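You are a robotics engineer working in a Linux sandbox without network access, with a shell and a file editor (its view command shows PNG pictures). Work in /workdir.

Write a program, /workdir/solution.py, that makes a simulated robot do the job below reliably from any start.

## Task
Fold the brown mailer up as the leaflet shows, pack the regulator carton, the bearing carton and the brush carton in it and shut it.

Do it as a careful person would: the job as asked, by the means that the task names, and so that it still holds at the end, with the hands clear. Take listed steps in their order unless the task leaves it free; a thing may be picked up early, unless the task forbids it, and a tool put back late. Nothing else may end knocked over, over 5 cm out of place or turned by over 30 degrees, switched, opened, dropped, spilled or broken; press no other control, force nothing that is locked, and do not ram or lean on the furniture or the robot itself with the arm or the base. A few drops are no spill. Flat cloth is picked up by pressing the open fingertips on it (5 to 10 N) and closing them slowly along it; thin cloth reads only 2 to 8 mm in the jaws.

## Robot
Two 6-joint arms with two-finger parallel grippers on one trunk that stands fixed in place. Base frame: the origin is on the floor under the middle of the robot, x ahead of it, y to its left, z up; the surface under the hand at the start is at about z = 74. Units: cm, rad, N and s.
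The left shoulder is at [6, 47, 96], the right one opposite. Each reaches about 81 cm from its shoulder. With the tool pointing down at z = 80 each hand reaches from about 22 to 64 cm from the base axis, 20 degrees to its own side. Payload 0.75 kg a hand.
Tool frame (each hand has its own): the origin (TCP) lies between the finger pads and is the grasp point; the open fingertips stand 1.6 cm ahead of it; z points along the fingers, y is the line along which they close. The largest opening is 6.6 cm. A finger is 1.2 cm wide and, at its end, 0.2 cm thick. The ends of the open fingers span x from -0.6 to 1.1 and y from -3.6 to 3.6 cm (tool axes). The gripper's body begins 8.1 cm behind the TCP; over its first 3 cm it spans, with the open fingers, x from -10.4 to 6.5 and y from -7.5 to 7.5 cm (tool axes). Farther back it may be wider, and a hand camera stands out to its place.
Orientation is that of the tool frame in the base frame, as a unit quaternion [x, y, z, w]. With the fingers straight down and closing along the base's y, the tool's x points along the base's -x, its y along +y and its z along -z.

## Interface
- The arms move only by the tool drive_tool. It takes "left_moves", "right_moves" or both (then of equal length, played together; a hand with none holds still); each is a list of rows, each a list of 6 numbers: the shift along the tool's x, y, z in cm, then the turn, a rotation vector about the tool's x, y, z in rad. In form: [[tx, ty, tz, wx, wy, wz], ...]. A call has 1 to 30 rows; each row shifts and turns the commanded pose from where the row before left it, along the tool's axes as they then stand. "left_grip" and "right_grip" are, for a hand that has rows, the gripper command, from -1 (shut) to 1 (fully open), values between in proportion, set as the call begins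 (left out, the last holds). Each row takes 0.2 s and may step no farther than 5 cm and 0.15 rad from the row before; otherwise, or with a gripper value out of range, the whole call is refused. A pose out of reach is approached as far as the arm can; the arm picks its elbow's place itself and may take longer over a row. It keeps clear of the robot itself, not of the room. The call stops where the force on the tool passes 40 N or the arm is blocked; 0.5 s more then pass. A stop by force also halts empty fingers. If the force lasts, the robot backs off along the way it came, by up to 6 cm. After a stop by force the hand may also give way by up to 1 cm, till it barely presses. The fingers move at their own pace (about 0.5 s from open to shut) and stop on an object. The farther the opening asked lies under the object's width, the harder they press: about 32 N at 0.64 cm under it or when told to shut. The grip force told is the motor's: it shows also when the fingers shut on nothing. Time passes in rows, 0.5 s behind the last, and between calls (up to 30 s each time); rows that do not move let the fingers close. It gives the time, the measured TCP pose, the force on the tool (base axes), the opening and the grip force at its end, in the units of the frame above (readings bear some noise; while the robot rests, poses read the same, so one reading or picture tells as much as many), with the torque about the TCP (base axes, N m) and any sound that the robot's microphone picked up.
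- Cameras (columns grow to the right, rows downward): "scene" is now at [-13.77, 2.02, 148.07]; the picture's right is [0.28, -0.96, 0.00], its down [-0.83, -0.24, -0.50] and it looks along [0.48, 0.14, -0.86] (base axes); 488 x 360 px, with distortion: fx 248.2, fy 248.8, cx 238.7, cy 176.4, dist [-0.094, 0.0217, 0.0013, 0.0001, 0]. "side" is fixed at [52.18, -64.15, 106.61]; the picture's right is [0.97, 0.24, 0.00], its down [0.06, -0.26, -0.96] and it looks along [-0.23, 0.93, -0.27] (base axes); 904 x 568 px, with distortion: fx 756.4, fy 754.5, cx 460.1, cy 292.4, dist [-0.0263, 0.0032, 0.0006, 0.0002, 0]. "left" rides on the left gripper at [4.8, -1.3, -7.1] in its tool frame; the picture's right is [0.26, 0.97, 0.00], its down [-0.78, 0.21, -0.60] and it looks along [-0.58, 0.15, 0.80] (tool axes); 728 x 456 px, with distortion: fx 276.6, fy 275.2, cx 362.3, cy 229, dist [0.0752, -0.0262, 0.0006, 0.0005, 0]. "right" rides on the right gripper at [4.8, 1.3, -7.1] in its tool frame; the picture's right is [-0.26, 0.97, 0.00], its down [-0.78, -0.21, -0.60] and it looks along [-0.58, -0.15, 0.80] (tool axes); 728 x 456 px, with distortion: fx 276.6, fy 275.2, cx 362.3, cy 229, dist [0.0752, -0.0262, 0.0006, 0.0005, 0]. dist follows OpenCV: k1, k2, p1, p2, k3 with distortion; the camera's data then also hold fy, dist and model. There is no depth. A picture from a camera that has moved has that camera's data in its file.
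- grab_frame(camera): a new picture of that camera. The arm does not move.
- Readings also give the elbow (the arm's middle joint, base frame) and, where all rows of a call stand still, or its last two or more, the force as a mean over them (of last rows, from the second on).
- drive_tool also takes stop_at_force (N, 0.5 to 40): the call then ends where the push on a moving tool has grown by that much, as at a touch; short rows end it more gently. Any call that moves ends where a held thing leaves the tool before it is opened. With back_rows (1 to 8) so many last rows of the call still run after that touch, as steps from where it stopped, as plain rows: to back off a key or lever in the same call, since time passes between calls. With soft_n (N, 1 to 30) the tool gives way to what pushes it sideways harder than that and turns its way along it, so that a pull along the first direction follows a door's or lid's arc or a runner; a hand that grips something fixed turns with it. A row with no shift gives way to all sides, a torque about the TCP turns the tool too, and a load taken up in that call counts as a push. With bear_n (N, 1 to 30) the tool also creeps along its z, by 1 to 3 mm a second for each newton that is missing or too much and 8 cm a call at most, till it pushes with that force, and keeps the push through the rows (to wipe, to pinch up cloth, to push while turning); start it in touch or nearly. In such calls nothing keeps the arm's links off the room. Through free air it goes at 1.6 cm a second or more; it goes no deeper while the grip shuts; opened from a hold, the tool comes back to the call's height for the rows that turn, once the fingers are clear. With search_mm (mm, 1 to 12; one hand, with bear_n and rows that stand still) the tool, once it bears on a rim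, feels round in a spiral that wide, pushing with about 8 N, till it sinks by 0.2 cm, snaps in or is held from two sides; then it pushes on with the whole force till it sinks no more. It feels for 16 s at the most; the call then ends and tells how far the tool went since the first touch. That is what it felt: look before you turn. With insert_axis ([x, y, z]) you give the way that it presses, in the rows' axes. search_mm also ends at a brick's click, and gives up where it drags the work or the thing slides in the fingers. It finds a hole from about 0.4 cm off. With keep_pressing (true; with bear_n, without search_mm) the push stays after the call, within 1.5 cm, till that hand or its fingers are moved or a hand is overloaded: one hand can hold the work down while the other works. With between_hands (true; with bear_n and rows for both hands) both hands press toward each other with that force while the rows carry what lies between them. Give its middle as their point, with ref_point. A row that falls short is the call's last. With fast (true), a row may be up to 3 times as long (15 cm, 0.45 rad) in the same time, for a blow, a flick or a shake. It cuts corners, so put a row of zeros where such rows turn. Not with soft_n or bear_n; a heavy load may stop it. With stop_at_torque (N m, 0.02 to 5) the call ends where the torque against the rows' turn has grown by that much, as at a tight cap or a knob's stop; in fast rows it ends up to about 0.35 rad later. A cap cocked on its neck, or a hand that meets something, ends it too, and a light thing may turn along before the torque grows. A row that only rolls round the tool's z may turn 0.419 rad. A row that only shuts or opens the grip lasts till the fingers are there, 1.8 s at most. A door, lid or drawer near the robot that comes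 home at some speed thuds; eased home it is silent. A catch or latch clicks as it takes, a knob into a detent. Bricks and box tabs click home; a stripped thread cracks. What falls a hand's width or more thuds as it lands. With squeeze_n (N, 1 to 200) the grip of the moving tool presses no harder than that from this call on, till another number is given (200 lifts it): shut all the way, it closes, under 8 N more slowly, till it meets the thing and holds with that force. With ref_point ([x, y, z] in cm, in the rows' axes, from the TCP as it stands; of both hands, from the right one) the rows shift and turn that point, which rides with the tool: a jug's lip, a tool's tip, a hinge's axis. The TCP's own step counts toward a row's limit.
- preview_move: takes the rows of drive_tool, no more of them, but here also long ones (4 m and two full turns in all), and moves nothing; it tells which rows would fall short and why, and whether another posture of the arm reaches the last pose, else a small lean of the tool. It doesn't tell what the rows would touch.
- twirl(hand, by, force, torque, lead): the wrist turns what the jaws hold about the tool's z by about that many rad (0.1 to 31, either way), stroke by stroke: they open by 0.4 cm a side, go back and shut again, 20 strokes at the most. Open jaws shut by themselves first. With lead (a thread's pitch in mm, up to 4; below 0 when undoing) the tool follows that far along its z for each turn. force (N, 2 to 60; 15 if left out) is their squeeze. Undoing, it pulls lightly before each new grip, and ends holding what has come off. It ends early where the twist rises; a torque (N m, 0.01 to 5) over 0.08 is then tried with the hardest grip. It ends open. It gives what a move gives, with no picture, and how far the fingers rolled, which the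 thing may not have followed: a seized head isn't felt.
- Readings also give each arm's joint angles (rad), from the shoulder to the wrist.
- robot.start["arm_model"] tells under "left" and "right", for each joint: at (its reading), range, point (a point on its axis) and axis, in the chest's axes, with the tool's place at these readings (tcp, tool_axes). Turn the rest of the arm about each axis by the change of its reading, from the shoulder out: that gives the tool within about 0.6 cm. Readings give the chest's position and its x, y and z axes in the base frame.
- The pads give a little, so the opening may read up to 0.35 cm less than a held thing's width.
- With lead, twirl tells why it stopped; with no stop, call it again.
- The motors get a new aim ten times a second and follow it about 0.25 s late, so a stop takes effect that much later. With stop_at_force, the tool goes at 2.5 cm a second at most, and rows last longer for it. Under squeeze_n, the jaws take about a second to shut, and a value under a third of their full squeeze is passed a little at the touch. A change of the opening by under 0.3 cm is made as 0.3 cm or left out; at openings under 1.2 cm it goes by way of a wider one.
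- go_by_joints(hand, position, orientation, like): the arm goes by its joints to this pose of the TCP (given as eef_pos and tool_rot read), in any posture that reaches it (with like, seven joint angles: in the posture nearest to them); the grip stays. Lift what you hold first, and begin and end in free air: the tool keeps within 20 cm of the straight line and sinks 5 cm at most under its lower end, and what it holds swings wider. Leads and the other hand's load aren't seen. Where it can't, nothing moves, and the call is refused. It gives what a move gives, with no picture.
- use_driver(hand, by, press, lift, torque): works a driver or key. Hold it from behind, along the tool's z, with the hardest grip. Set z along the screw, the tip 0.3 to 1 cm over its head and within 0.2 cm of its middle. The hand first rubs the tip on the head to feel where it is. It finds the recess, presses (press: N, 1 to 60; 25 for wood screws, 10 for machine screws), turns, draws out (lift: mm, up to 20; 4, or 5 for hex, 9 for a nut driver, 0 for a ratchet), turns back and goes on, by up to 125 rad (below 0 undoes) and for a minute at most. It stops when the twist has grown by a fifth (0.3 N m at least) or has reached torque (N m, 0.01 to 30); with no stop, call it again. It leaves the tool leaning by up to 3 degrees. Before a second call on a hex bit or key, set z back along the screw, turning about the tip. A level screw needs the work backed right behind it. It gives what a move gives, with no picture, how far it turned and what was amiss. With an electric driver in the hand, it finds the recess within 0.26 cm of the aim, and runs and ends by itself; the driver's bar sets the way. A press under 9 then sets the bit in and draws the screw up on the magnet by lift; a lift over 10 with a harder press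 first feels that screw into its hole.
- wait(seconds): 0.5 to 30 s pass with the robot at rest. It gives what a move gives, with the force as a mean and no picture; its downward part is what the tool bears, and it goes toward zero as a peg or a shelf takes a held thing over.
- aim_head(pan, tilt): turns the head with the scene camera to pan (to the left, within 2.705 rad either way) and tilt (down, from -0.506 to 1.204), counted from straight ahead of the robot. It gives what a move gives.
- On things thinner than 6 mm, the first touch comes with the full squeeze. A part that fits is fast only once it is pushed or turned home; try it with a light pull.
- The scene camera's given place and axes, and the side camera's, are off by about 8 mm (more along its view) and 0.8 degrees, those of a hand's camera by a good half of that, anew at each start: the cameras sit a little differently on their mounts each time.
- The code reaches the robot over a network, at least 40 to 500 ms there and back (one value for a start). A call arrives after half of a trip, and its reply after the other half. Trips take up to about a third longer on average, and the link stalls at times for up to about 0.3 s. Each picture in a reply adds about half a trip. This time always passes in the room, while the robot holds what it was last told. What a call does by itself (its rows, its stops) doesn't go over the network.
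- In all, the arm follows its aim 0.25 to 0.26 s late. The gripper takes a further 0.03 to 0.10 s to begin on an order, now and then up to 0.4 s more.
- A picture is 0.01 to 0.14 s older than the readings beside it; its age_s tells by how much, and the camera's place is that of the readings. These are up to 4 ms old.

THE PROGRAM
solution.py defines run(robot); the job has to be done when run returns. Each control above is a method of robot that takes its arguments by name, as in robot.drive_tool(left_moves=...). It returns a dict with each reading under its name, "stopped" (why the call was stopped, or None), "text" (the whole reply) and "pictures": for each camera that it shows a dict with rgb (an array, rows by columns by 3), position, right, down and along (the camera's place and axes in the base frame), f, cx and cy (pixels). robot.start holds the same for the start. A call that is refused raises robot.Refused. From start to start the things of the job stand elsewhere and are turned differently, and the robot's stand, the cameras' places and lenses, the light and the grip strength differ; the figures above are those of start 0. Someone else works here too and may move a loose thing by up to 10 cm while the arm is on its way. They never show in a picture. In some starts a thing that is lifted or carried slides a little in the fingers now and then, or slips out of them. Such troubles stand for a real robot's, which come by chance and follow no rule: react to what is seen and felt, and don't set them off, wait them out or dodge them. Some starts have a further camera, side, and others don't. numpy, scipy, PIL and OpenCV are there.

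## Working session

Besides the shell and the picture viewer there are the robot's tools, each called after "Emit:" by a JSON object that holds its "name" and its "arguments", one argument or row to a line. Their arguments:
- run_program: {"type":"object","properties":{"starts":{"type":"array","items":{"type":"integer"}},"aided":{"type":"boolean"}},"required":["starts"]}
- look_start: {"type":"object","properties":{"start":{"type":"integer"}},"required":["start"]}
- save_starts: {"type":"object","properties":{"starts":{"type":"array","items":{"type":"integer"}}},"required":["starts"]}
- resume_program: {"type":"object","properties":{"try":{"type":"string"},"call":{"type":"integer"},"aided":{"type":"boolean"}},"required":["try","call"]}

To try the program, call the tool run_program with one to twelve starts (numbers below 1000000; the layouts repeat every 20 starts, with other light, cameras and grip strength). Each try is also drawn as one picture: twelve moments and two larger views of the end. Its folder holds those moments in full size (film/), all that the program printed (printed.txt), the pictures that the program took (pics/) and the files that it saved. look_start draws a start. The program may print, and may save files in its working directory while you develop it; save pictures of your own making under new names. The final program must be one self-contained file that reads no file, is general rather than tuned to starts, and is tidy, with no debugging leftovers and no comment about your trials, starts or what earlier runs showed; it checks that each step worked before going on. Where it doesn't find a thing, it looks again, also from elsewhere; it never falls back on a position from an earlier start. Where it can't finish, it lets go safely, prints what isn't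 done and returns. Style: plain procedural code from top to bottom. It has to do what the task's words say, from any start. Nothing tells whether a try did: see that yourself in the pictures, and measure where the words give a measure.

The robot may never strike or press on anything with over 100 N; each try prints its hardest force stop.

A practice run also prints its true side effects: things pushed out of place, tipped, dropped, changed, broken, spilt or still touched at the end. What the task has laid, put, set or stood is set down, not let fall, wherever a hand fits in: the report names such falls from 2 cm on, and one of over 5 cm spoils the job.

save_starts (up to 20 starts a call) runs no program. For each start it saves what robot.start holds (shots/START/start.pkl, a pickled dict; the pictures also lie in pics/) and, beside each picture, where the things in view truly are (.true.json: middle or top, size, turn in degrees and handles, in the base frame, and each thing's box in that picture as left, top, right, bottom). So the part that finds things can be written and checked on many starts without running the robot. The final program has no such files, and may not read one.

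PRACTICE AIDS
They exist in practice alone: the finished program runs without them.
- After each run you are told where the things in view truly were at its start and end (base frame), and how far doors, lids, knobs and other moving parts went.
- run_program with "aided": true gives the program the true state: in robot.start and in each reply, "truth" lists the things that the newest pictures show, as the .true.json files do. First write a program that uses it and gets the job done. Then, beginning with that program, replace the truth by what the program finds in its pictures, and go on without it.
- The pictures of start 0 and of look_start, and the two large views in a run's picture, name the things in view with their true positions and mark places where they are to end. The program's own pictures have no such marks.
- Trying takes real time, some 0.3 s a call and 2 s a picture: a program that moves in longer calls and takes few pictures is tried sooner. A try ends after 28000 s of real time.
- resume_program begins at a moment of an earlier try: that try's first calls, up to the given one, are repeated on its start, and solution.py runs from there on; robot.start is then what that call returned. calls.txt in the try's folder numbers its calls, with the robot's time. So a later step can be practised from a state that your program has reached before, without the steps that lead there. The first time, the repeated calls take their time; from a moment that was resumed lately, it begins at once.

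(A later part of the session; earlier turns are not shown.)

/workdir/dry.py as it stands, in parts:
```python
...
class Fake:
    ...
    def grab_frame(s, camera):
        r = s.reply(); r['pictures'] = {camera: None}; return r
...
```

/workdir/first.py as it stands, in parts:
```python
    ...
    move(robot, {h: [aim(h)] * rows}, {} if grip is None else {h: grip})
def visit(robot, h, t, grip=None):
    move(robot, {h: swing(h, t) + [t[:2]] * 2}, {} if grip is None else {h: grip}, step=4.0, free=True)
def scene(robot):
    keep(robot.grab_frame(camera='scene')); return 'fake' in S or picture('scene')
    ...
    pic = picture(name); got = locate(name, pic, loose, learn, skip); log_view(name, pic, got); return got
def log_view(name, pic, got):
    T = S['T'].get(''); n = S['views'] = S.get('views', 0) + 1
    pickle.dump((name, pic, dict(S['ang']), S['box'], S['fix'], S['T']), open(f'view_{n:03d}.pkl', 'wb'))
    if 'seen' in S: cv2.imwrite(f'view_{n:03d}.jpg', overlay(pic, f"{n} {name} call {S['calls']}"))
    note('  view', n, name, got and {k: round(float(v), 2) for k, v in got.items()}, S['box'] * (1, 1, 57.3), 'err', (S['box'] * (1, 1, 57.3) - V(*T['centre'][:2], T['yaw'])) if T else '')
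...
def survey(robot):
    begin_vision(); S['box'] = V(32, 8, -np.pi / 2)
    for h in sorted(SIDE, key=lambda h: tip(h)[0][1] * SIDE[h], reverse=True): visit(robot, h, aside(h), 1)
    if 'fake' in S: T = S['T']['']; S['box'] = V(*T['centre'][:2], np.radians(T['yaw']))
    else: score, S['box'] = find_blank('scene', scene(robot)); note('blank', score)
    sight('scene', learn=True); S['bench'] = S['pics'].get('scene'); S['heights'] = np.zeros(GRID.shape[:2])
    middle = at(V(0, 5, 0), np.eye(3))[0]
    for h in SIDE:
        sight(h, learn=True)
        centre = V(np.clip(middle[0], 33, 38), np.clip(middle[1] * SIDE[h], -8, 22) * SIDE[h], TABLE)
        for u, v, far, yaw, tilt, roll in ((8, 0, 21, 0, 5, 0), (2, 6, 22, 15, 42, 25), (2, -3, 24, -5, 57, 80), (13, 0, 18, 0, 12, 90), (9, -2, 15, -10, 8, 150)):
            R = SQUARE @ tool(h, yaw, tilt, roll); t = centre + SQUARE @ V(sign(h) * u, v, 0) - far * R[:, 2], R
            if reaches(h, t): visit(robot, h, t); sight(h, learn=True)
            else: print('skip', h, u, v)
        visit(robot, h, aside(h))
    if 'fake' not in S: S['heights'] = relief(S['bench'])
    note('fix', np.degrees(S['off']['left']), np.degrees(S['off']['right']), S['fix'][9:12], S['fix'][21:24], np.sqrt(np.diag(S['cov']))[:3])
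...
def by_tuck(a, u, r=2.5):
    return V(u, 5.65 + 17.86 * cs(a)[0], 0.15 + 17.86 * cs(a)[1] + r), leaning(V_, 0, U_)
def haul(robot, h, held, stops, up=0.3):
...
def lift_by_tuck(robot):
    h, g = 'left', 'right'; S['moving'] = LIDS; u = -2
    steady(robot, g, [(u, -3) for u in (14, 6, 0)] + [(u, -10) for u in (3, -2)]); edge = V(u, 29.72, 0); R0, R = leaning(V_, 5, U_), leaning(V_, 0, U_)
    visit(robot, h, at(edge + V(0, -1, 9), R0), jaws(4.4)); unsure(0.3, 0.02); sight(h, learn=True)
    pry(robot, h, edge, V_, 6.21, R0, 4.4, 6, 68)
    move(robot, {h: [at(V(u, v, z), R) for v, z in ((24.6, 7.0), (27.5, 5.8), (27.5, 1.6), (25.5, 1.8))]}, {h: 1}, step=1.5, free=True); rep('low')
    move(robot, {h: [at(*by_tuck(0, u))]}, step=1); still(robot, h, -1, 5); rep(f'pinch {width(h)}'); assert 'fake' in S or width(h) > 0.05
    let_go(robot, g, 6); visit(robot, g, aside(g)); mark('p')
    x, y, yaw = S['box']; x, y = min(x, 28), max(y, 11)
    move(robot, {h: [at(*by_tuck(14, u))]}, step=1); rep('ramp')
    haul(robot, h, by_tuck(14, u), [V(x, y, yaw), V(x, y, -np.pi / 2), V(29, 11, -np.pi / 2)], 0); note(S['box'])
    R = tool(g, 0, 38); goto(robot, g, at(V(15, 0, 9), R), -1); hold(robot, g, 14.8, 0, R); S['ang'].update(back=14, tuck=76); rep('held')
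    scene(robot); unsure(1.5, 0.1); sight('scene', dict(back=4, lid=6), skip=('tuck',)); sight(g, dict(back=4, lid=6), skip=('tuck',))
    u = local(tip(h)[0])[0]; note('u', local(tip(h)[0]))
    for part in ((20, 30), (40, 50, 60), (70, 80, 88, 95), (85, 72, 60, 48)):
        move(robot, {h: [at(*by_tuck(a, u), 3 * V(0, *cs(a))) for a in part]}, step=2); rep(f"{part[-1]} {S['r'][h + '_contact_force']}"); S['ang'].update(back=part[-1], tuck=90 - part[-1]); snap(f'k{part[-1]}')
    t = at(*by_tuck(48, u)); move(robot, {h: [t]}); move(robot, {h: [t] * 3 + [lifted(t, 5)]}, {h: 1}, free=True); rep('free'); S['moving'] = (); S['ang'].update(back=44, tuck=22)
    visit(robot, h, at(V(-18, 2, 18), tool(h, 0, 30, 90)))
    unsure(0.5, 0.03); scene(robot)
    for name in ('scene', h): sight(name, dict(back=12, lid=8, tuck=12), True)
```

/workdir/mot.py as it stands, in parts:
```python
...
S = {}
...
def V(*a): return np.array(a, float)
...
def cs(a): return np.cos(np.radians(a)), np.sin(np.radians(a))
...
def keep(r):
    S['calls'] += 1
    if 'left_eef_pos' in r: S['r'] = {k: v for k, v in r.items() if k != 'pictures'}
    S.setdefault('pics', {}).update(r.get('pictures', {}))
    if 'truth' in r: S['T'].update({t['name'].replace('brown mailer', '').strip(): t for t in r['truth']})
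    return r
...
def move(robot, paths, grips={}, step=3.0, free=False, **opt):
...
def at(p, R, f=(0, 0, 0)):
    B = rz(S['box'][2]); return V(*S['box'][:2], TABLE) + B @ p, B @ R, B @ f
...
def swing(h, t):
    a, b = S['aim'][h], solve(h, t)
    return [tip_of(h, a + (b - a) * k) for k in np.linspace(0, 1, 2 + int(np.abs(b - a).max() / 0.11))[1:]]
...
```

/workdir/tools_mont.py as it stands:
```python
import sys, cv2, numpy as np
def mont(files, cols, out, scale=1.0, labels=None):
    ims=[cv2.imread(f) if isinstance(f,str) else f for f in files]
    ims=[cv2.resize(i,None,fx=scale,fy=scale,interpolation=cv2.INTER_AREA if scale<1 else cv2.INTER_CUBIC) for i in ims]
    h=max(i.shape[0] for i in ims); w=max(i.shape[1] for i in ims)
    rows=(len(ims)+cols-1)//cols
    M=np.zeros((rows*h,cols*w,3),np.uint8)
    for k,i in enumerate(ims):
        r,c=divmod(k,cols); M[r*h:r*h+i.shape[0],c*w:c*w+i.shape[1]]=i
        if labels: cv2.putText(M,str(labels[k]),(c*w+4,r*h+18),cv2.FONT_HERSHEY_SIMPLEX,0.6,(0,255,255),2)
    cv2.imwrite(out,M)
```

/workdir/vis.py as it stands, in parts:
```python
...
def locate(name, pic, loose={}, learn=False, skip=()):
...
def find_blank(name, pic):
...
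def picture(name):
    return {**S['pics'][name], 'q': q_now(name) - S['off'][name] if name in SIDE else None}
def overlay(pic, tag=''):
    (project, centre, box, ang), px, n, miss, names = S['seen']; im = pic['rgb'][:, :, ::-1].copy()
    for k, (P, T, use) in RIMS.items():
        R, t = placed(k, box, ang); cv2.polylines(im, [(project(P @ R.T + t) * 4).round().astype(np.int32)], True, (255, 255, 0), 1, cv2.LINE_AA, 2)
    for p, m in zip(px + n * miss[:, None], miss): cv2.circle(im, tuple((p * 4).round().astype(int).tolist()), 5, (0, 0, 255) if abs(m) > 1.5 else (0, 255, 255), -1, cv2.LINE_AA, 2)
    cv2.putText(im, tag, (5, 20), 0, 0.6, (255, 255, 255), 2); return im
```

Emit:
{"name": "run_program", "arguments": {
  "starts": [0,7],
  "aided": true
}}

```text
start 0: the program crashed; ended at 94 s after 33 calls; force stops 1, the hardest at 40 N; side effects: mailer right side is still touched; picture: runs/045_start0/film.png
truly, at the start (base frame, cm): brown mailer middle [28.9, 13.6, 74.1], turned -48.0 degrees; regulator carton middle [49.3, -6.3, 75.0], turned 87.0 degrees; brown mailer inside top [29.2, 13.8, 74.3], turned -48.0 degrees; bearing carton middle [58.9, 16.7, 74.8], turned 136.0 degrees; brush carton middle [57.7, 5.0, 74.8], turned -144.0 degrees; brown mailer right front ear middle [29.6, -0.6, 74.1], turned to -0.0 degrees (shut 90.0, open 0.0); brown mailer right inner wall middle [42.2, -1.1, 74.1], turned to 0.0 degrees (shut 90.0, open 0.0); brown mailer right wall top middle [39.7, 1.6, 74.1], turned to 0.0 degrees (shut 90.0, open 0.0); brown mailer right outer wall middle [37.2, 4.4, 74.1], turned to -0.0 degrees (shut 90.0, open 0.0); brown mailer left lid wing middle [35.5, 33.3, 74.1], turned to 0.0 degrees (shut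 90.0, open 0.0); brown mailer left back ear middle [28.2, 27.8, 74.1], turned to 0.0 degrees (shut 90.0, open 0.0); brown mailer lid middle [42.4, 25.6, 74.1], turned to -0.0 degrees (shut 90.0, open 0.0); brown mailer back wall middle [35.7, 19.7, 74.1], turned to -0.0 degrees (shut 90.0, open 0.0); brown mailer front wall middle [22.2, 7.5, 74.1], turned to 0.0 degrees (shut 90.0, open 0.0); brown mailer tuck flap middle [48.7, 31.4, 74.1], turned to -0.0 degrees (shut 90.0, open 0.0); brown mailer left outer wall middle [20.7, 22.7, 74.1], turned to -0.0 degrees (shut 90.0, open 0.0)
truly, at the end (base frame, cm): brown mailer middle [27.3, 11.1, 74.2], turned -47.0 degrees; regulator carton middle [49.4, -6.5, 75.0], turned 88.0 degrees; brown mailer inside top [27.6, 11.4, 74.3], turned -47.0 degrees; bearing carton middle [58.9, 16.7, 74.8], turned 136.0 degrees; brush carton middle [57.7, 5.0, 74.8], turned -144.0 degrees; brown mailer right wall top middle [38.3, -0.7, 74.2], turned to 0.0 degrees (shut 90.0, open 0.0); brown mailer right outer wall middle [35.7, 2.1, 74.2], turned to -0.0 degrees (shut 90.0, open 0.0); brown mailer right inner wall middle [40.9, -3.4, 74.2], turned to 0.0 degrees (shut 90.0, open 0.0); brown mailer tuck flap middle [46.8, 29.3, 74.2], turned to -0.0 degrees (shut 90.0, open 0.0); brown mailer right front ear middle [28.3, -3.1, 74.2], turned to 0.0 degrees (shut 90.0, open 0.0); brown mailer right back ear middle [41.4, 9.2, 74.2], turned to 0.0 degrees (shut 90.0, open 0.0); brown mailer lid middle [40.5, 23.4, 74.2], turned to 0.0 degrees (shut 90.0, open 0.0); brown mailer left lid wing middle [33.5, 30.9, 74.2], turned to 0.0 degrees (shut 90.0, open 0.0); brown mailer right lid wing middle [47.5, 15.9, 74.2], turned to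 0.0 degrees (shut 90.0, open 0.0); brown mailer front wall middle [20.7, 4.9, 74.2], turned to 0.0 degrees (shut 90.0, open 0.0); brown mailer back wall middle [34.0, 17.3, 74.2], turned to -0.0 degrees (shut 90.0, open 0.0)
truly, parts that move: brown mailer right front ear turns from 90 (shut) to 0 (open) degrees: -0 at the start, -0 to -0 on the way, 0 at the end; brown mailer right inner wall turns from 90 (shut) to 0 (open) degrees: 0 at the start, 0 to 0 on the way, 0 at the end; brown mailer right wall top turns from 90 (shut) to 0 (open) degrees: 0 at the start, 0 to 0.3 on the way, 0 at the end; brown mailer right outer wall turns from 90 (shut) to 0 (open) degrees: -0 at the start, -0.1 to -0 on the way, -0 at the end; brown mailer left lid wing turns from 90 (shut) to 0 (open) degrees: 0 at the start, 0 to 0 on the way, 0 at the end; brown mailer left back ear turns from 90 (shut) to 0 (open) degrees: 0 at the start, 0 to 0 on the way, -0 at the end; brown mailer lid turns from 90 (shut) to 0 (open) degrees: -0 at the start, -0 to 1.1 on the way, 0 at the end; brown mailer back wall turns from 90 (shut) to 0 (open) degrees: -0 at the start, -0 to -0 on the way, -0 at the end
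Traceback (most recent call last):
  File "solution.py", line 5, in run
    lift_by_tuck(robot); mark('k')
    ~~~~~~~~~~~~^^^^^^^
  File "/workdir/first.py", line 70, in lift_by_tuck
    move(robot, {h: [at(*by_tuck(0, u))]}, step=1); still(robot, h, -1, 5); rep(f'pinch {width(h)}'); assert 'fake' in S or width(h) > 0.05
                                                                                                             ^^^^^^^^^^^^^^^^^^^^^^^^^^^^^^
AssertionError

start 7: the program ran to its end; ended at 146 s after 54 calls; force stops 0; side effects: mailer right roll is still touched; mailer right inner is still touched; picture: runs/045_start7/film.png
truly, at the start (base frame, cm): brown mailer middle [36.2, 25.0, 74.1], turned -10.0 degrees; regulator carton middle [49.5, -8.2, 75.0], turned -120.0 degrees; brown mailer inside top [36.2, 25.4, 74.3], turned -10.0 degrees; bearing carton middle [51.2, 5.7, 74.8], turned 133.0 degrees; brush carton middle [61.4, 5.6, 74.8], turned -12.0 degrees; brown mailer back wall middle [37.7, 34.0, 74.1], turned to -0.0 degrees (shut 90.0, open 0.0); brown mailer right back ear middle [48.5, 32.0, 74.1], turned to 0.0 degrees (shut 90.0, open 0.0); brown mailer right outer wall middle [48.3, 23.0, 74.1], turned to -0.0 degrees (shut 90.0, open 0.0); brown mailer front wall middle [34.6, 16.1, 74.1], turned to 0.0 degrees (shut 90.0, open 0.0); brown mailer right wall top middle [52.0, 22.3, 74.1], turned to 0.0 degrees (shut 90.0, open 0.0); brown mailer right front ear middle [45.5, 14.3, 74.1], turned to -0.0 degrees (shut 90.0, open 0.0); brown mailer lid middle [39.2, 42.8, 74.1], turned to -0.0 degrees (shut 90.0, open 0.0); brown mailer left back ear middle [26.8, 35.7, 74.1], turned to 0.0 degrees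 (shut 90.0, open 0.0); brown mailer left outer wall middle [24.0, 27.1, 74.1], turned to -0.0 degrees (shut 90.0, open 0.0); brown mailer right lid wing middle [49.3, 41.1, 74.1], turned to 0.0 degrees (shut 90.0, open 0.0); brown mailer right inner wall middle [55.7, 21.7, 74.1], turned to 0.0 degrees (shut 90.0, open 0.0)
truly, at the end (base frame, cm): brown mailer middle [28.5, 12.8, 74.5], turned -91.0 degrees; regulator carton middle [49.5, -8.2, 75.0], turned -120.0 degrees; brown mailer inside top [28.9, 12.8, 74.6], turned -91.0 degrees; bearing carton middle [51.2, 5.7, 74.8], turned 133.0 degrees; brush carton middle [61.4, 5.6, 74.8], turned -12.0 degrees; brown mailer right wall top middle [28.4, -3.2, 74.1], turned to -1.7 degrees (shut 90.0, open 0.0); brown mailer right inner wall middle [28.3, -6.9, 74.0], turned to 2.5 degrees (shut 90.0, open 0.0); brown mailer right outer wall middle [28.4, 0.6, 74.3], turned to -2.6 degrees (shut 90.0, open 0.0); brown mailer right back ear middle [36.8, 1.8, 76.5], turned to 0.4 degrees (shut 90.0, open 0.0); brown mailer right front ear middle [19.4, 1.9, 74.2], turned to 0.3 degrees (shut 90.0, open 0.0); brown mailer right lid wing middle [44.5, 2.4, 81.3], turned to 0.2 degrees (shut 90.0, open 0.0); brown mailer back wall middle [37.1, 12.8, 76.6], turned to 29.3 degrees (shut 90.0, open 0.0); brown mailer front wall middle [19.4, 12.9, 74.2], turned to 1.9 degrees (shut 90.0, open 0.0); brown mailer left back ear middle [37.1, 23.8, 76.5], turned to 0.0 degrees (shut 90.0, open 0.0); brown mailer left lid wing middle [44.7, 23.0, 81.3], turned to 0.1 degrees (shut 90.0, open 0.0); brown mailer left inner wall middle [28.7, 32.7, 74.5], turned to -0.0 degrees (shut 90.0, open 0.0)
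truly, parts that move: brown mailer back wall turns from 90 (shut) to 0 (open) degrees: -0 at the start, -0.1 to 73.3 on the way, 29.3 at the end; brown mailer right back ear turns from 90 (shut) to 0 (open) degrees: 0 at the start, 0 to 0.4 on the way, 0.4 at the end; brown mailer right outer wall turns from 90 (shut) to 0 (open) degrees: -0 at the start, -11 to 0.4 on the way, -2.6 at the end; brown mailer front wall turns from 90 (shut) to 0 (open) degrees: 0 at the start, 0 to 7.8 on the way, 1.9 at the end; brown mailer right wall top turns from 90 (shut) to 0 (open) degrees: 0 at the start, -2.2 to 0 on the way, -1.7 at the end; brown mailer right front ear turns from 90 (shut) to 0 (open) degrees: -0 at the start, -0 to 0.4 on the way, 0.3 at the end; brown mailer lid turns from 90 (shut) to 0 (open) degrees: -0 at the start, -0 to 12 on the way, 0.7 at the end; brown mailer left back ear turns from 90 (shut) to 0 (open) degrees: 0 at the start, 0 to 0 on the way, 0 at the end
```

```bash
cd /workdir && cut -c1-230 runs/045_start0/log.txt; echo; cut -c1-230 runs/045_start7/log.txt; cat > views.py <<'E'
import sys,glob,cv2,numpy as np
from tools_mont import mont
d=sorted(glob.glob('runs/'+sys.argv[1]+'*'))[-1]; fs=sorted(glob.glob(d+'/view_*.jpg')); fs=eval('fs['+sys.argv[2]+']') if ':' in sys.argv[2] else [f for f in fs if int(f[-7:-4]) in eval('['+sys.argv[2]+']')]
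w=int(sys.argv[4]) if len(sys.argv)>4 else 440; n=int(sys.argv[3]); ims=[cv2.resize(cv2.imread(f),(w,w*456//728),interpolation=cv2.INTER_AREA) for f in fs]
ims+=[ims[0]*0]*(-len(ims)%n); cv2.imwrite('tmp/a.png',np.vstack([np.hstack(ims[i:i+n]) for i in range(0,len(ims),n)]))
E
python views.py 045_start7 : 4 400
```

```text
blank 0.96
  view 1 scene {'points': 180.0, 'share': 0.6} [ 29.44  14.42 -47.46] err [0.54 0.82 0.54]
  view 2 left {'points': 170.0, 'share': 0.9} [ 29.19  13.19 -47.3 ] err [ 0.29 -0.41  0.7 ]
  view 3 left {'points': 169.0, 'share': 0.9} [ 29.06  13.27 -47.22] err [ 0.16 -0.33  0.78]
  view 4 left {'points': 171.0, 'share': 0.91} [ 29.88  12.43 -45.77] err [ 0.98 -1.17  2.23]
  view 5 left {'points': 172.0, 'share': 0.91} [ 29.55  12.88 -45.77] err [ 0.65 -0.72  2.23]
  view 6 left {'points': 173.0, 'share': 0.92} [ 29.52  12.88 -45.76] err [ 0.62 -0.72  2.24]
  view 7 left {'points': 172.0, 'share': 0.91} [ 29.48  12.82 -45.58] err [ 0.58 -0.78  2.42]
  view 8 right {'points': 99.0, 'share': 0.76} [ 29.13  12.69 -46.17] err [ 0.23 -0.91  1.83]
  view 9 right {'points': 102.0, 'share': 0.78} [ 29.15  12.77 -46.2 ] err [ 0.25 -0.83  1.8 ]
  view 10 right {'points': 101.0, 'share': 0.77} [ 28.99  12.88 -46.6 ] err [ 0.09 -0.72  1.4 ]
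  view 11 right {'points': 81.0, 'share': 0.62} [ 28.91  13.11 -46.9 ] err [ 0.01 -0.49  1.1 ]
  view 12 right {'points': 95.0, 'share': 0.73} [ 29.02  13.41 -46.81] err [ 0.12 -0.19  1.19]
  view 13 right {'points': 84.0, 'share': 0.64} [ 29.07  13.66 -46.82] err [0.17 0.06 1.18]
fix [ 1.19 -0.47  0.95  0.69  0.19 -1.2 ] [ 1.49  0.71  0.   -0.64 -0.26 -0.5 ] [ 0.38  0.31 -1.12] [ 0.24 -0.18  0.16] [0.18 0.13 0.  ]
MARK v 15 t 59.4
steady 15 14 -3 90
  view 14 left {'points': 169.0, 'share': 0.9} [ 29.24  13.75 -47.  ] err [0.34 0.15 1.  ]
21 l aim [-2.   28.43  1.19] err [ 0.62 -0.78  1.57] F [ 1.  0. -2.] w 4.4 stopped in row 3 (left hand): the force on the tool passed its limit at 40 N (the readings are from after the 
  edge 0.56 -0.77 z 0.23 -0.02 load 1.0 1.1
   force 11 load 5.5 [ 0.1  -0.77  0.02]
    26 6 load 2.5 [-0.11 -1.82  0.2 ] [28.3, 12.5, 74.1] -47.0 0 
    27 12 load 1.0 [ 0.2  -2.68  0.87] [27.8, 11.8, 74.2] -47.0 0 
    28 25 load 0.0 [ 0.67 -3.97  2.38] [27.3, 11.1, 74.2] -47.0 0 
    29 36 load 0.0 [ 0.61 -4.19  3.34] [27.3, 11.1, 74.2] -47.0 0 
    30 68 load 0.0 [ 0.06 -4.52  4.57] [27.3, 11.1, 74.2] -47.0 0 
    31 low [27.3, 11.1, 74.2] -47.0 0 
    33 pinch 0.0 [27.3, 11.1, 74.2] -47.0 0 

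blank 1.06
  view 1 scene {'points': 213.0, 'share': 0.71} [36.97 25.51 -9.51] err [0.77 0.51 0.49]
  view 2 left {'points': 164.0, 'share': 0.87} [35.97 25.14 -9.31] err [-0.23  0.14  0.69]
  view 3 left {'points': 165.0, 'share': 0.88} [36.2  24.98 -9.36] err [-0.   -0.02  0.64]
  view 4 left {'points': 167.0, 'share': 0.89} [36.33 25.01 -8.58] err [0.13 0.01 1.42]
  view 5 left {'points': 165.0, 'share': 0.88} [36.19 25.08 -8.45] err [-0.01  0.08  1.55]
  view 6 left {'points': 165.0, 'share': 0.88} [36.15 25.08 -8.48] err [-0.05  0.08  1.52]
  view 7 left {'points': 164.0, 'share': 0.89} [36.14 25.03 -8.43] err [-0.06  0.03  1.57]
  view 8 right None [36.14 25.03 -8.43] err [-0.06  0.03  1.57]
  view 9 right None [36.14 25.03 -8.43] err [-0.06  0.03  1.57]
  view 10 right None [36.14 25.03 -8.43] err [-0.06  0.03  1.57]
  view 11 right None [36.14 25.03 -8.43] err [-0.06  0.03  1.57]
  view 12 right None [36.14 25.03 -8.43] err [-0.06  0.03  1.57]
  view 13 right None [36.14 25.03 -8.43] err [-0.06  0.03  1.57]
fix [0.69 0.49 0.36 0.22 0.26 0.07] [0. 0. 0. 0. 0. 0.] [-0.    0.05 -0.81] [0. 0. 0.] [0.28 0.34 0.01]
MARK v 16 t 61.3
steady 32 -2 -10 90
  view 14 left {'points': 165.0, 'share': 0.88} [36.39 24.74 -8.13] err [ 0.19 -0.26  1.87]
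  edge 0.66 -0.01 z -0.14 -0.33 load 6.0 4.1
   force 7.5 load 4.5 [ 0.    0.03 -0.01]
   force 9.5 load 4.5 [ 0.01  0.02 -0.01]
   force 11.5 load 6.0 [ 0.02 -0.   -0.01]
    29 6 load 6.0 [ 0.03 -0.04  0.7 ] [36.2, 25.0, 74.2] -10.0 0 bw=0.6
    30 12 load 6.0 [ 0.03 -0.04  1.21] [36.2, 25.0, 74.2] -10.0 0 bw=1.1
    31 25 load 8.0 [-0.04 -0.23  2.69] [36.1, 25.0, 74.1] -10.0 0 bw=1.3
    32 36 load 6.0 [-0.03 -0.37  3.72] [36.1, 25.0, 74.1] -10.0 0 bw=1.5
    33 68 load 6.0 [-0.02 -2.27  4.9 ] [36.1, 25.0, 74.2] -10.0 0 
    34 low [36.1, 25.0, 74.2] -10.0 0 tf=26.1
    36 pinch 0.19 [36.1, 25.0, 74.2] -10.0 0 tf=88.2
MARK p 38 t 108.0
    39 ramp [36.2, 24.7, 74.5] -9.0 2 bw=3.4 rbe=0.4 row=0.4 l=4.4 tf=79.1
    41 carried [29.0, 12.9, 74.4] -92.0 2 bw=3.6 rbe=0.4 l=4.8 tf=77.4
[29.   11.   -1.57]
    45 held [29.0, 12.9, 74.5] -92.0 2 bw=3.3 rbe=0.4 row=-2.2 rwt=-1.2 rfe=0.4 l=4.8 riw=1.5 tf=77.6
  view 15 scene {'points': 140.0, 'share': 0.54} [ 29.47  13.02 -91.4 ] err [0.47 0.12 0.6 ]
  view 16 right None [ 29.47  13.02 -91.4 ] err [0.47 0.12 0.6 ]
u [-0.78 22.46  6.47]
    47 30 [7.7, -7.3, -1.4] [28.5, 12.8, 75.2] -91.0 7 bw=7.9 rbe=0.4 row=-7.4 fw=3.5 rwt=-1.0 rfe=0.4 l=6.4 riw=2.3 tf=67.5
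    48 60 [8.4, -4.1, 2.2] [27.5, 12.7, 75.6] -88.0 11 bw=24.2 rbe=0.4 row=-11.0 fw=7.8 rwt=-0.6 rfe=0.4 l=12.0 riw=2.5 tf=44.3
    49 95 [5.1, -0.2, 8.0] [27.5, 12.8, 74.2] -87.0 0 bw=73.3 rbe=0.4 fw=1.3 rwt=-2.2 rfe=0.4 l=12.0 riw=2.6 tf=7.2
    50 48 [-6.2, 3.5, -0.3] [28.4, 12.8, 74.8] -90.0 4 bw=33.9 rbe=0.4 row=-3.7 fw=2.0 rwt=-1.7 rfe=0.4 l=3.0 riw=2.5 tf=48.1
    52 free [28.5, 12.8, 74.5] -91.0 3 bw=29.3 rbe=0.4 row=-2.6 fw=1.9 rwt=-1.7 rfe=0.3 l=0.7 riw=2.5 tf=35.3
  view 17 scene {'points': 143.0, 'share': 0.48} [ 29.18  13.01 -89.49] err [0.68 0.21 1.51]
  view 18 left None [ 29.18  13.01 -89.49] err [0.68 0.21 1.51]
MARK k 54 t 145.9
```

View /workdir/tmp/a.png

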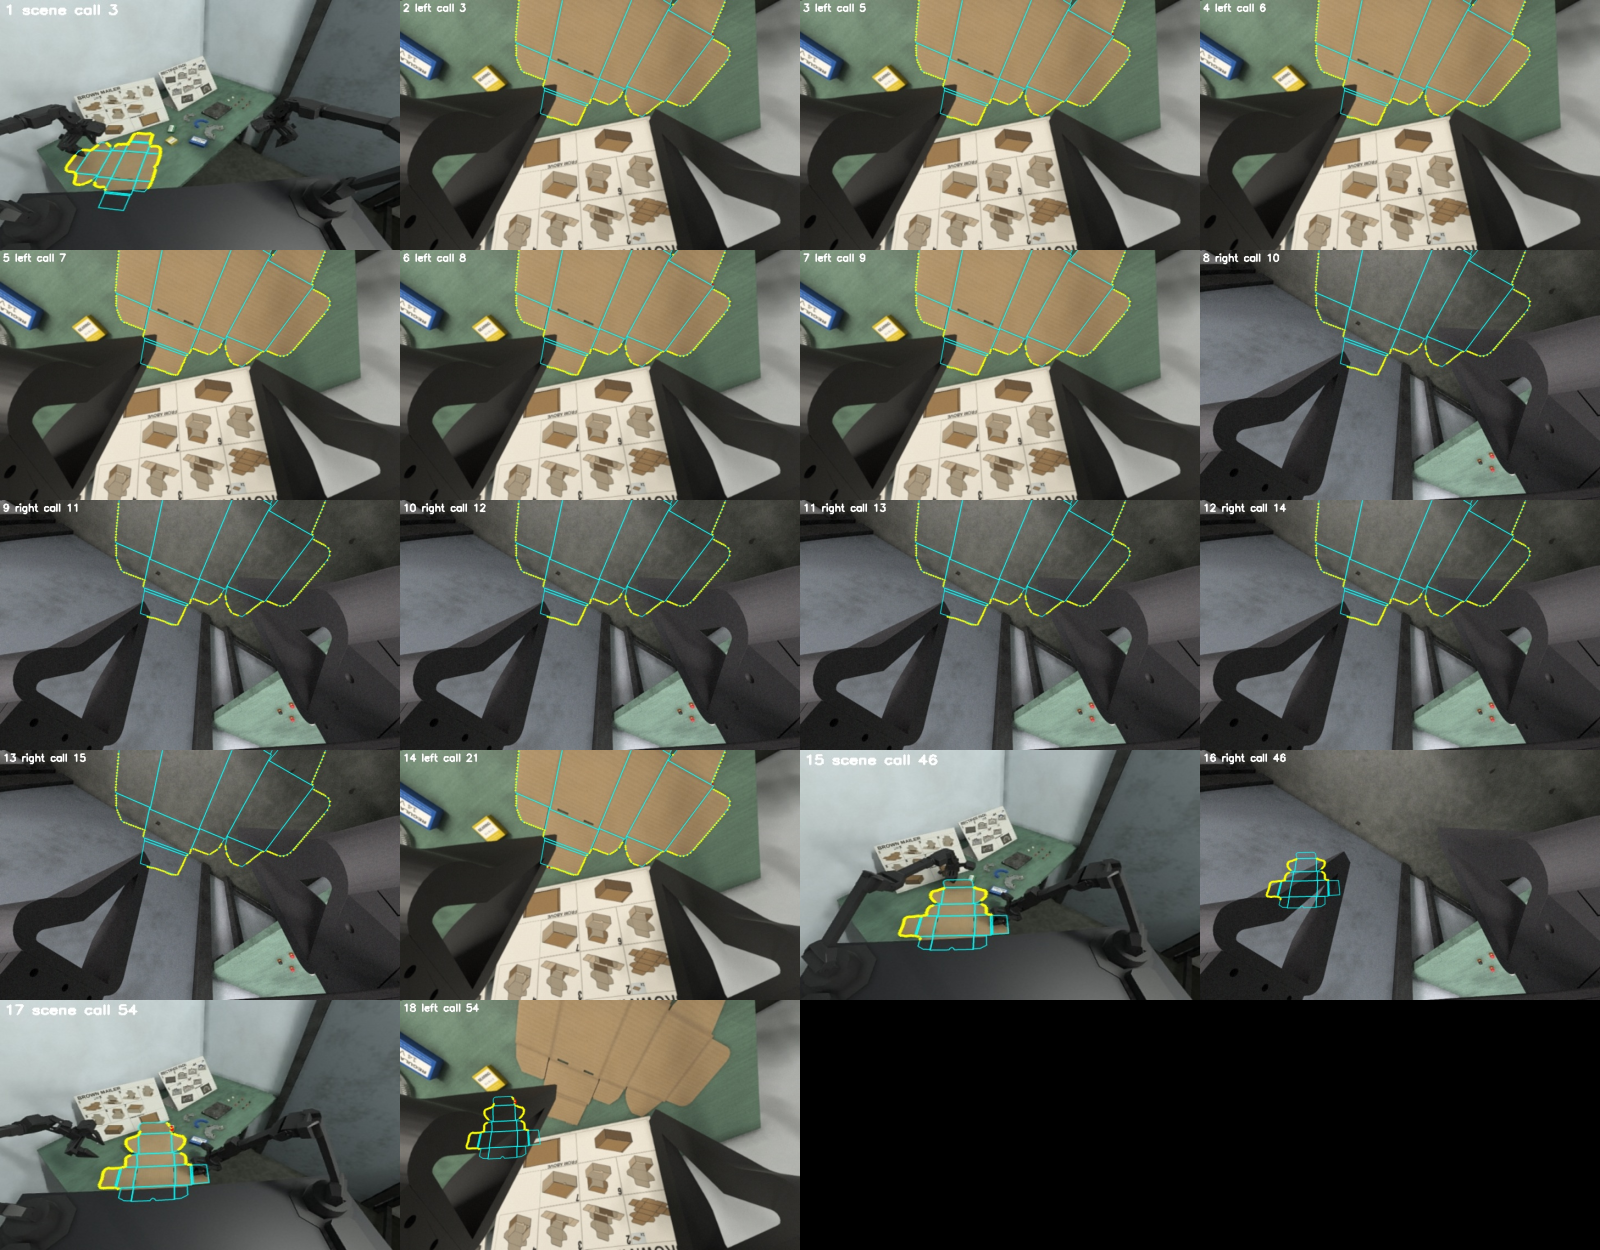

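```bash
cd /workdir && python - <<'E'
import re
s=open('first.py').read()
a=s.index("def scene(robot)"); b=s.index("def log_view")
s=s[:a]+"""def shoot(robot, name):
    keep(robot.grab_frame(camera=name)); return 'fake' in S or picture(name)
def sight(robot, name, loose={}, learn=False, skip=()):
    pic = shoot(robot, name)
    if 'fake' in S: return {}
    S.pop('seen', None); got = locate(name, pic, loose, learn, skip); log_view(name, pic, got); return got
"""+s[b:]
s=re.sub(r"sight\((h|g|name|'scene')",r"sight(robot, \1",s).replace("def sight(robot, robot,","def sight(robot,")
s=s.replace("find_blank('scene', scene(robot))","find_blank('scene', shoot(robot, 'scene'))").replace("scene(robot); unsure","unsure").replace("; scene(robot)\n","\n")
s=s.replace("    if 'seen' in S: cv2.imwrite(f'view_{n:03d}.jpg', overlay(pic, f\"{n} {name} call {S['calls']}\"))","    cv2.imwrite(f'view_{n:03d}.jpg', overlay(pic, f\"{n} {name} call {S['calls']}\") if 'seen' in S else pic['rgb'][:, :, ::-1])")
s=s.replace("        sight(robot, h, learn=True)\n        centre","        centre")
s=s.replace("at(*by_tuck(a, u), 3 * V(0, *cs(a)))","at(*by_tuck(a, u))").replace("17.86 * cs(a)[0], 0.15 + 17.86","17.7 * cs(a)[0], 0.15 + 17.7").replace("(70, 80, 88, 95), (85, 72, 60, 48)","(70, 80, 90, 100), (85, 72, 60, 48)")
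s=s.replace("def visit(robot, h, t, grip=None):\n    move(robot, {h: swing(h, t) + [t[:2]] * 2}","def visit(robot, h, t, grip=None):\n    move(robot, {h: swing(h, t) + [t[:2]]}")
open('first.py','w').write(s)
E
python dry.py 0 2>&1 | tail -3
```

```text
   snap k100 {'lf:tuck': -0.1, 'rb:wingR': 0.9}
   snap k48 {'lf:tuck': -0.1}
time 130 calls 63
```

Emit:
{"name": "run_program", "arguments": {
  "starts": [0,6],
  "aided": true
}}

```text
start 0: the program crashed; ended at 91 s after 46 calls; force stops 0; side effects: mailer right side is still touched; picture: runs/046_start0/film.png
truly, at the start (base frame, cm): brown mailer middle [28.9, 13.6, 74.1], turned -48.0 degrees; regulator carton middle [49.3, -6.3, 75.0], turned 87.0 degrees; brown mailer inside top [29.2, 13.8, 74.3], turned -48.0 degrees; bearing carton middle [58.9, 16.7, 74.8], turned 136.0 degrees; brush carton middle [57.7, 5.0, 74.8], turned -144.0 degrees; brown mailer right front ear middle [29.6, -0.6, 74.1], turned to -0.0 degrees (shut 90.0, open 0.0); brown mailer right inner wall middle [42.2, -1.1, 74.1], turned to 0.0 degrees (shut 90.0, open 0.0); brown mailer right wall top middle [39.7, 1.6, 74.1], turned to 0.0 degrees (shut 90.0, open 0.0); brown mailer right outer wall middle [37.2, 4.4, 74.1], turned to -0.0 degrees (shut 90.0, open 0.0); brown mailer left lid wing middle [35.5, 33.3, 74.1], turned to 0.0 degrees (shut 90.0, open 0.0); brown mailer left back ear middle [28.2, 27.8, 74.1], turned to 0.0 degrees (shut 90.0, open 0.0); brown mailer lid middle [42.4, 25.6, 74.1], turned to -0.0 degrees (shut 90.0, open 0.0); brown mailer back wall middle [35.7, 19.7, 74.1], turned to -0.0 degrees (shut 90.0, open 0.0); brown mailer front wall middle [22.2, 7.5, 74.1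], turned to 0.0 degrees (shut 90.0, open 0.0); brown mailer tuck flap middle [48.7, 31.4, 74.1], turned to -0.0 degrees (shut 90.0, open 0.0); brown mailer left outer wall middle [20.7, 22.7, 74.1], turned to -0.0 degrees (shut 90.0, open 0.0)
truly, at the end (base frame, cm): brown mailer middle [28.4, 13.3, 74.2], turned -46.0 degrees; regulator carton middle [49.3, -6.3, 75.0], turned 87.0 degrees; brown mailer inside top [28.6, 13.6, 74.3], turned -46.0 degrees; bearing carton middle [58.9, 16.7, 74.8], turned 136.0 degrees; brush carton middle [57.7, 5.0, 74.8], turned -144.0 degrees; brown mailer right wall top middle [39.6, 1.8, 74.1], turned to 1.4 degrees (shut 90.0, open 0.0); brown mailer right outer wall middle [36.9, 4.5, 74.1], turned to -0.1 degrees (shut 90.0, open 0.0); brown mailer tuck flap middle [47.4, 31.9, 74.2], turned to 0.6 degrees (shut 90.0, open 0.0); brown mailer right front ear middle [29.6, -0.8, 74.2], turned to 0.2 degrees (shut 90.0, open 0.0); brown mailer right inner wall middle [42.2, -0.9, 74.2], turned to -0.0 degrees (shut 90.0, open 0.0); brown mailer lid middle [41.3, 25.9, 74.2], turned to -0.3 degrees (shut 90.0, open 0.0); brown mailer left lid wing middle [34.1, 33.2, 74.2], turned to -0.0 degrees (shut 90.0, open 0.0); brown mailer right back ear middle [42.5, 11.7, 74.2], turned to 0.1 degrees (shut 90.0, open 0.0); brown mailer right lid wing middle [48.4, 18.5, 74.2], turned to 0.1 degrees (shut 90.0, open 0.0); brown mailer front wall middle [21.9, 7.0, 74.2], turned to 0.1 degrees (shut 90.0, open 0.0); brown mailer back wall middle [34.9, 19.7, 74.2], turned to 0.1 degrees (shut 90.0, open 0.0)
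truly, parts that move: brown mailer right front ear turns from 90 (shut) to 0 (open) degrees: -0 at the start, -0 to 0.2 on the way, 0.2 at the end; brown mailer right inner wall turns from 90 (shut) to 0 (open) degrees: 0 at the start, 0 to 0 on the way, -0 at the end; brown mailer right wall top turns from 90 (shut) to 0 (open) degrees: 0 at the start, 0 to 1.4 on the way, 1.4 at the end; brown mailer right outer wall turns from 90 (shut) to 0 (open) degrees: -0 at the start, -0.1 to 0.1 on the way, -0.1 at the end; brown mailer left lid wing turns from 90 (shut) to 0 (open) degrees: 0 at the start, 0 to 0 on the way, -0 at the end; brown mailer left back ear turns from 90 (shut) to 0 (open) degrees: 0 at the start, 0 to 0 on the way, -0 at the end; brown mailer lid turns from 90 (shut) to 0 (open) degrees: -0 at the start, -0.3 to 8.4 on the way, -0.3 at the end; brown mailer back wall turns from 90 (shut) to 0 (open) degrees: -0 at the start, -0 to 0.1 on the way, 0.1 at the end
Traceback (most recent call last):
  File "solution.py", line 5, in run
    lift_by_tuck(robot); mark('k')
    ~~~~~~~~~~~~^^^^^^^
  File "/workdir/first.py", line 70, in lift_by_tuck
    move(robot, {h: [at(*by_tuck(0, u))]}, step=1); still(robot, h, -1, 5); rep(f'pinch {width(h)}'); assert 'fake' in S or width(h) > 0.05
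                                                                                                             ^^^^^^^^^^^^^^^^^^^^^^^^^^^^^^
AssertionError

start 6: the program crashed; ended at 99 s after 47 calls; force stops 0; side effects: mailer front is still touched; picture: runs/046_start6/film.png
truly, at the start (base frame, cm): brown mailer middle [28.7, 21.4, 74.1], turned -6.0 degrees; regulator carton middle [42.4, -8.0, 75.0], turned -32.0 degrees; brown mailer inside top [28.7, 21.8, 74.3], turned -6.0 degrees; bearing carton middle [47.5, -0.1, 74.8], turned 67.0 degrees; brush carton middle [53.7, 6.3, 74.8], turned -97.0 degrees; mailer leaflet middle [64.5, 40.6, 87.3], turned -53.0 degrees; brown mailer right lid wing middle [40.7, 38.3, 74.1], turned to 0.0 degrees (shut 90.0, open 0.0); brown mailer right back ear middle [40.6, 29.2, 74.1], turned to 0.0 degrees (shut 90.0, open 0.0); brown mailer right front ear middle [38.7, 11.4, 74.1], turned to -0.0 degrees (shut 90.0, open 0.0); brown mailer front wall middle [27.8, 12.4, 74.1], turned to 0.0 degrees (shut 90.0, open 0.0); brown mailer lid middle [30.5, 39.4, 74.1], turned to -0.0 degrees (shut 90.0, open 0.0); brown mailer tuck flap middle [31.4, 47.9, 74.1], turned to -0.0 degrees (shut 90.0, open 0.0); brown mailer back wall middle [29.6, 30.5, 74.1], turned to -0.0 degrees (shut 90.0, open 0.0); brown mailer right wall top middle [44.7, 19.8, 74.1], turned to 0.0 degrees (shut 90.0, open 0.0); brown mailer right outer wall middle [40.9, 20.2, 74.1], turned to -0.0 degrees (shut 90.0, open 0.0); brown mailer right inner wall middle [48.4, 19.4, 74.1], turned to 0.0 degrees (shut 90.0, open 0.0)
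truly, at the end (base frame, cm): brown mailer middle [28.6, 21.4, 74.2], turned -6.0 degrees; regulator carton middle [42.4, -8.0, 75.0], turned -32.0 degrees; brown mailer inside top [28.7, 21.8, 74.3], turned -6.0 degrees; bearing carton middle [47.5, -0.1, 74.8], turned 67.0 degrees; brush carton middle [53.7, 6.3, 74.8], turned -97.0 degrees; brown mailer front wall middle [27.8, 12.4, 74.1], turned to 0.0 degrees (shut 90.0, open 0.0); brown mailer tuck flap middle [31.2, 47.9, 74.5], turned to 7.1 degrees (shut 90.0, open 0.0); brown mailer lid middle [30.4, 39.4, 74.2], turned to -0.3 degrees (shut 90.0, open 0.0); brown mailer right front ear middle [38.7, 11.4, 74.2], turned to 0.0 degrees (shut 90.0, open 0.0); brown mailer left lid wing middle [20.2, 40.3, 74.2], turned to -0.0 degrees (shut 90.0, open 0.0); brown mailer left front ear middle [16.8, 13.6, 74.2], turned to 0.0 degrees (shut 90.0, open 0.0); brown mailer right lid wing middle [40.6, 38.3, 74.2], turned to 0.0 degrees (shut 90.0, open 0.0); brown mailer right outer wall middle [40.9, 20.2, 74.2], turned to 0.0 degrees (shut 90.0, open 0.0); brown mailer back wall middle [29.5, 30.5, 74.2], turned to 0.1 degrees (shut 90.0, open 0.0); brown mailer right wall top middle [44.6, 19.8, 74.2], turned to -0.0 degrees (shut 90.0, open 0.0); brown mailer left back ear middle [18.6, 31.4, 74.2], turned to -0.0 degrees (shut 90.0, open 0.0)
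truly, parts that move: brown mailer right lid wing turns from 90 (shut) to 0 (open) degrees: 0 at the start, 0 to 0 on the way, 0 at the end; brown mailer right back ear turns from 90 (shut) to 0 (open) degrees: 0 at the start, 0 to 0 on the way, 0 at the end; brown mailer right front ear turns from 90 (shut) to 0 (open) degrees: -0 at the start, -0 to -0 on the way, 0 at the end; brown mailer front wall turns from 90 (shut) to 0 (open) degrees: 0 at the start, 0 to 0 on the way, 0 at the end; brown mailer lid turns from 90 (shut) to 0 (open) degrees: -0 at the start, -0.3 to 7.9 on the way, -0.3 at the end; brown mailer tuck flap turns from 90 (shut) to 0 (open) degrees: -0 at the start, -0 to 7.1 on the way, 7.1 at the end; brown mailer back wall turns from 90 (shut) to 0 (open) degrees: -0 at the start, -0 to 2.4 on the way, 0.1 at the end; brown mailer right wall top turns from 90 (shut) to 0 (open) degrees: 0 at the start, 0 to 0 on the way, -0 at the end
Traceback (most recent call last):
  File "solution.py", line 5, in run
    lift_by_tuck(robot); mark('k')
    ~~~~~~~~~~~~^^^^^^^
  File "/workdir/first.py", line 70, in lift_by_tuck
    move(robot, {h: [at(*by_tuck(0, u))]}, step=1); still(robot, h, -1, 5); rep(f'pinch {width(h)}'); assert 'fake' in S or width(h) > 0.05
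                                                                                                             ^^^^^^^^^^^^^^^^^^^^^^^^^^^^^^
AssertionError
```

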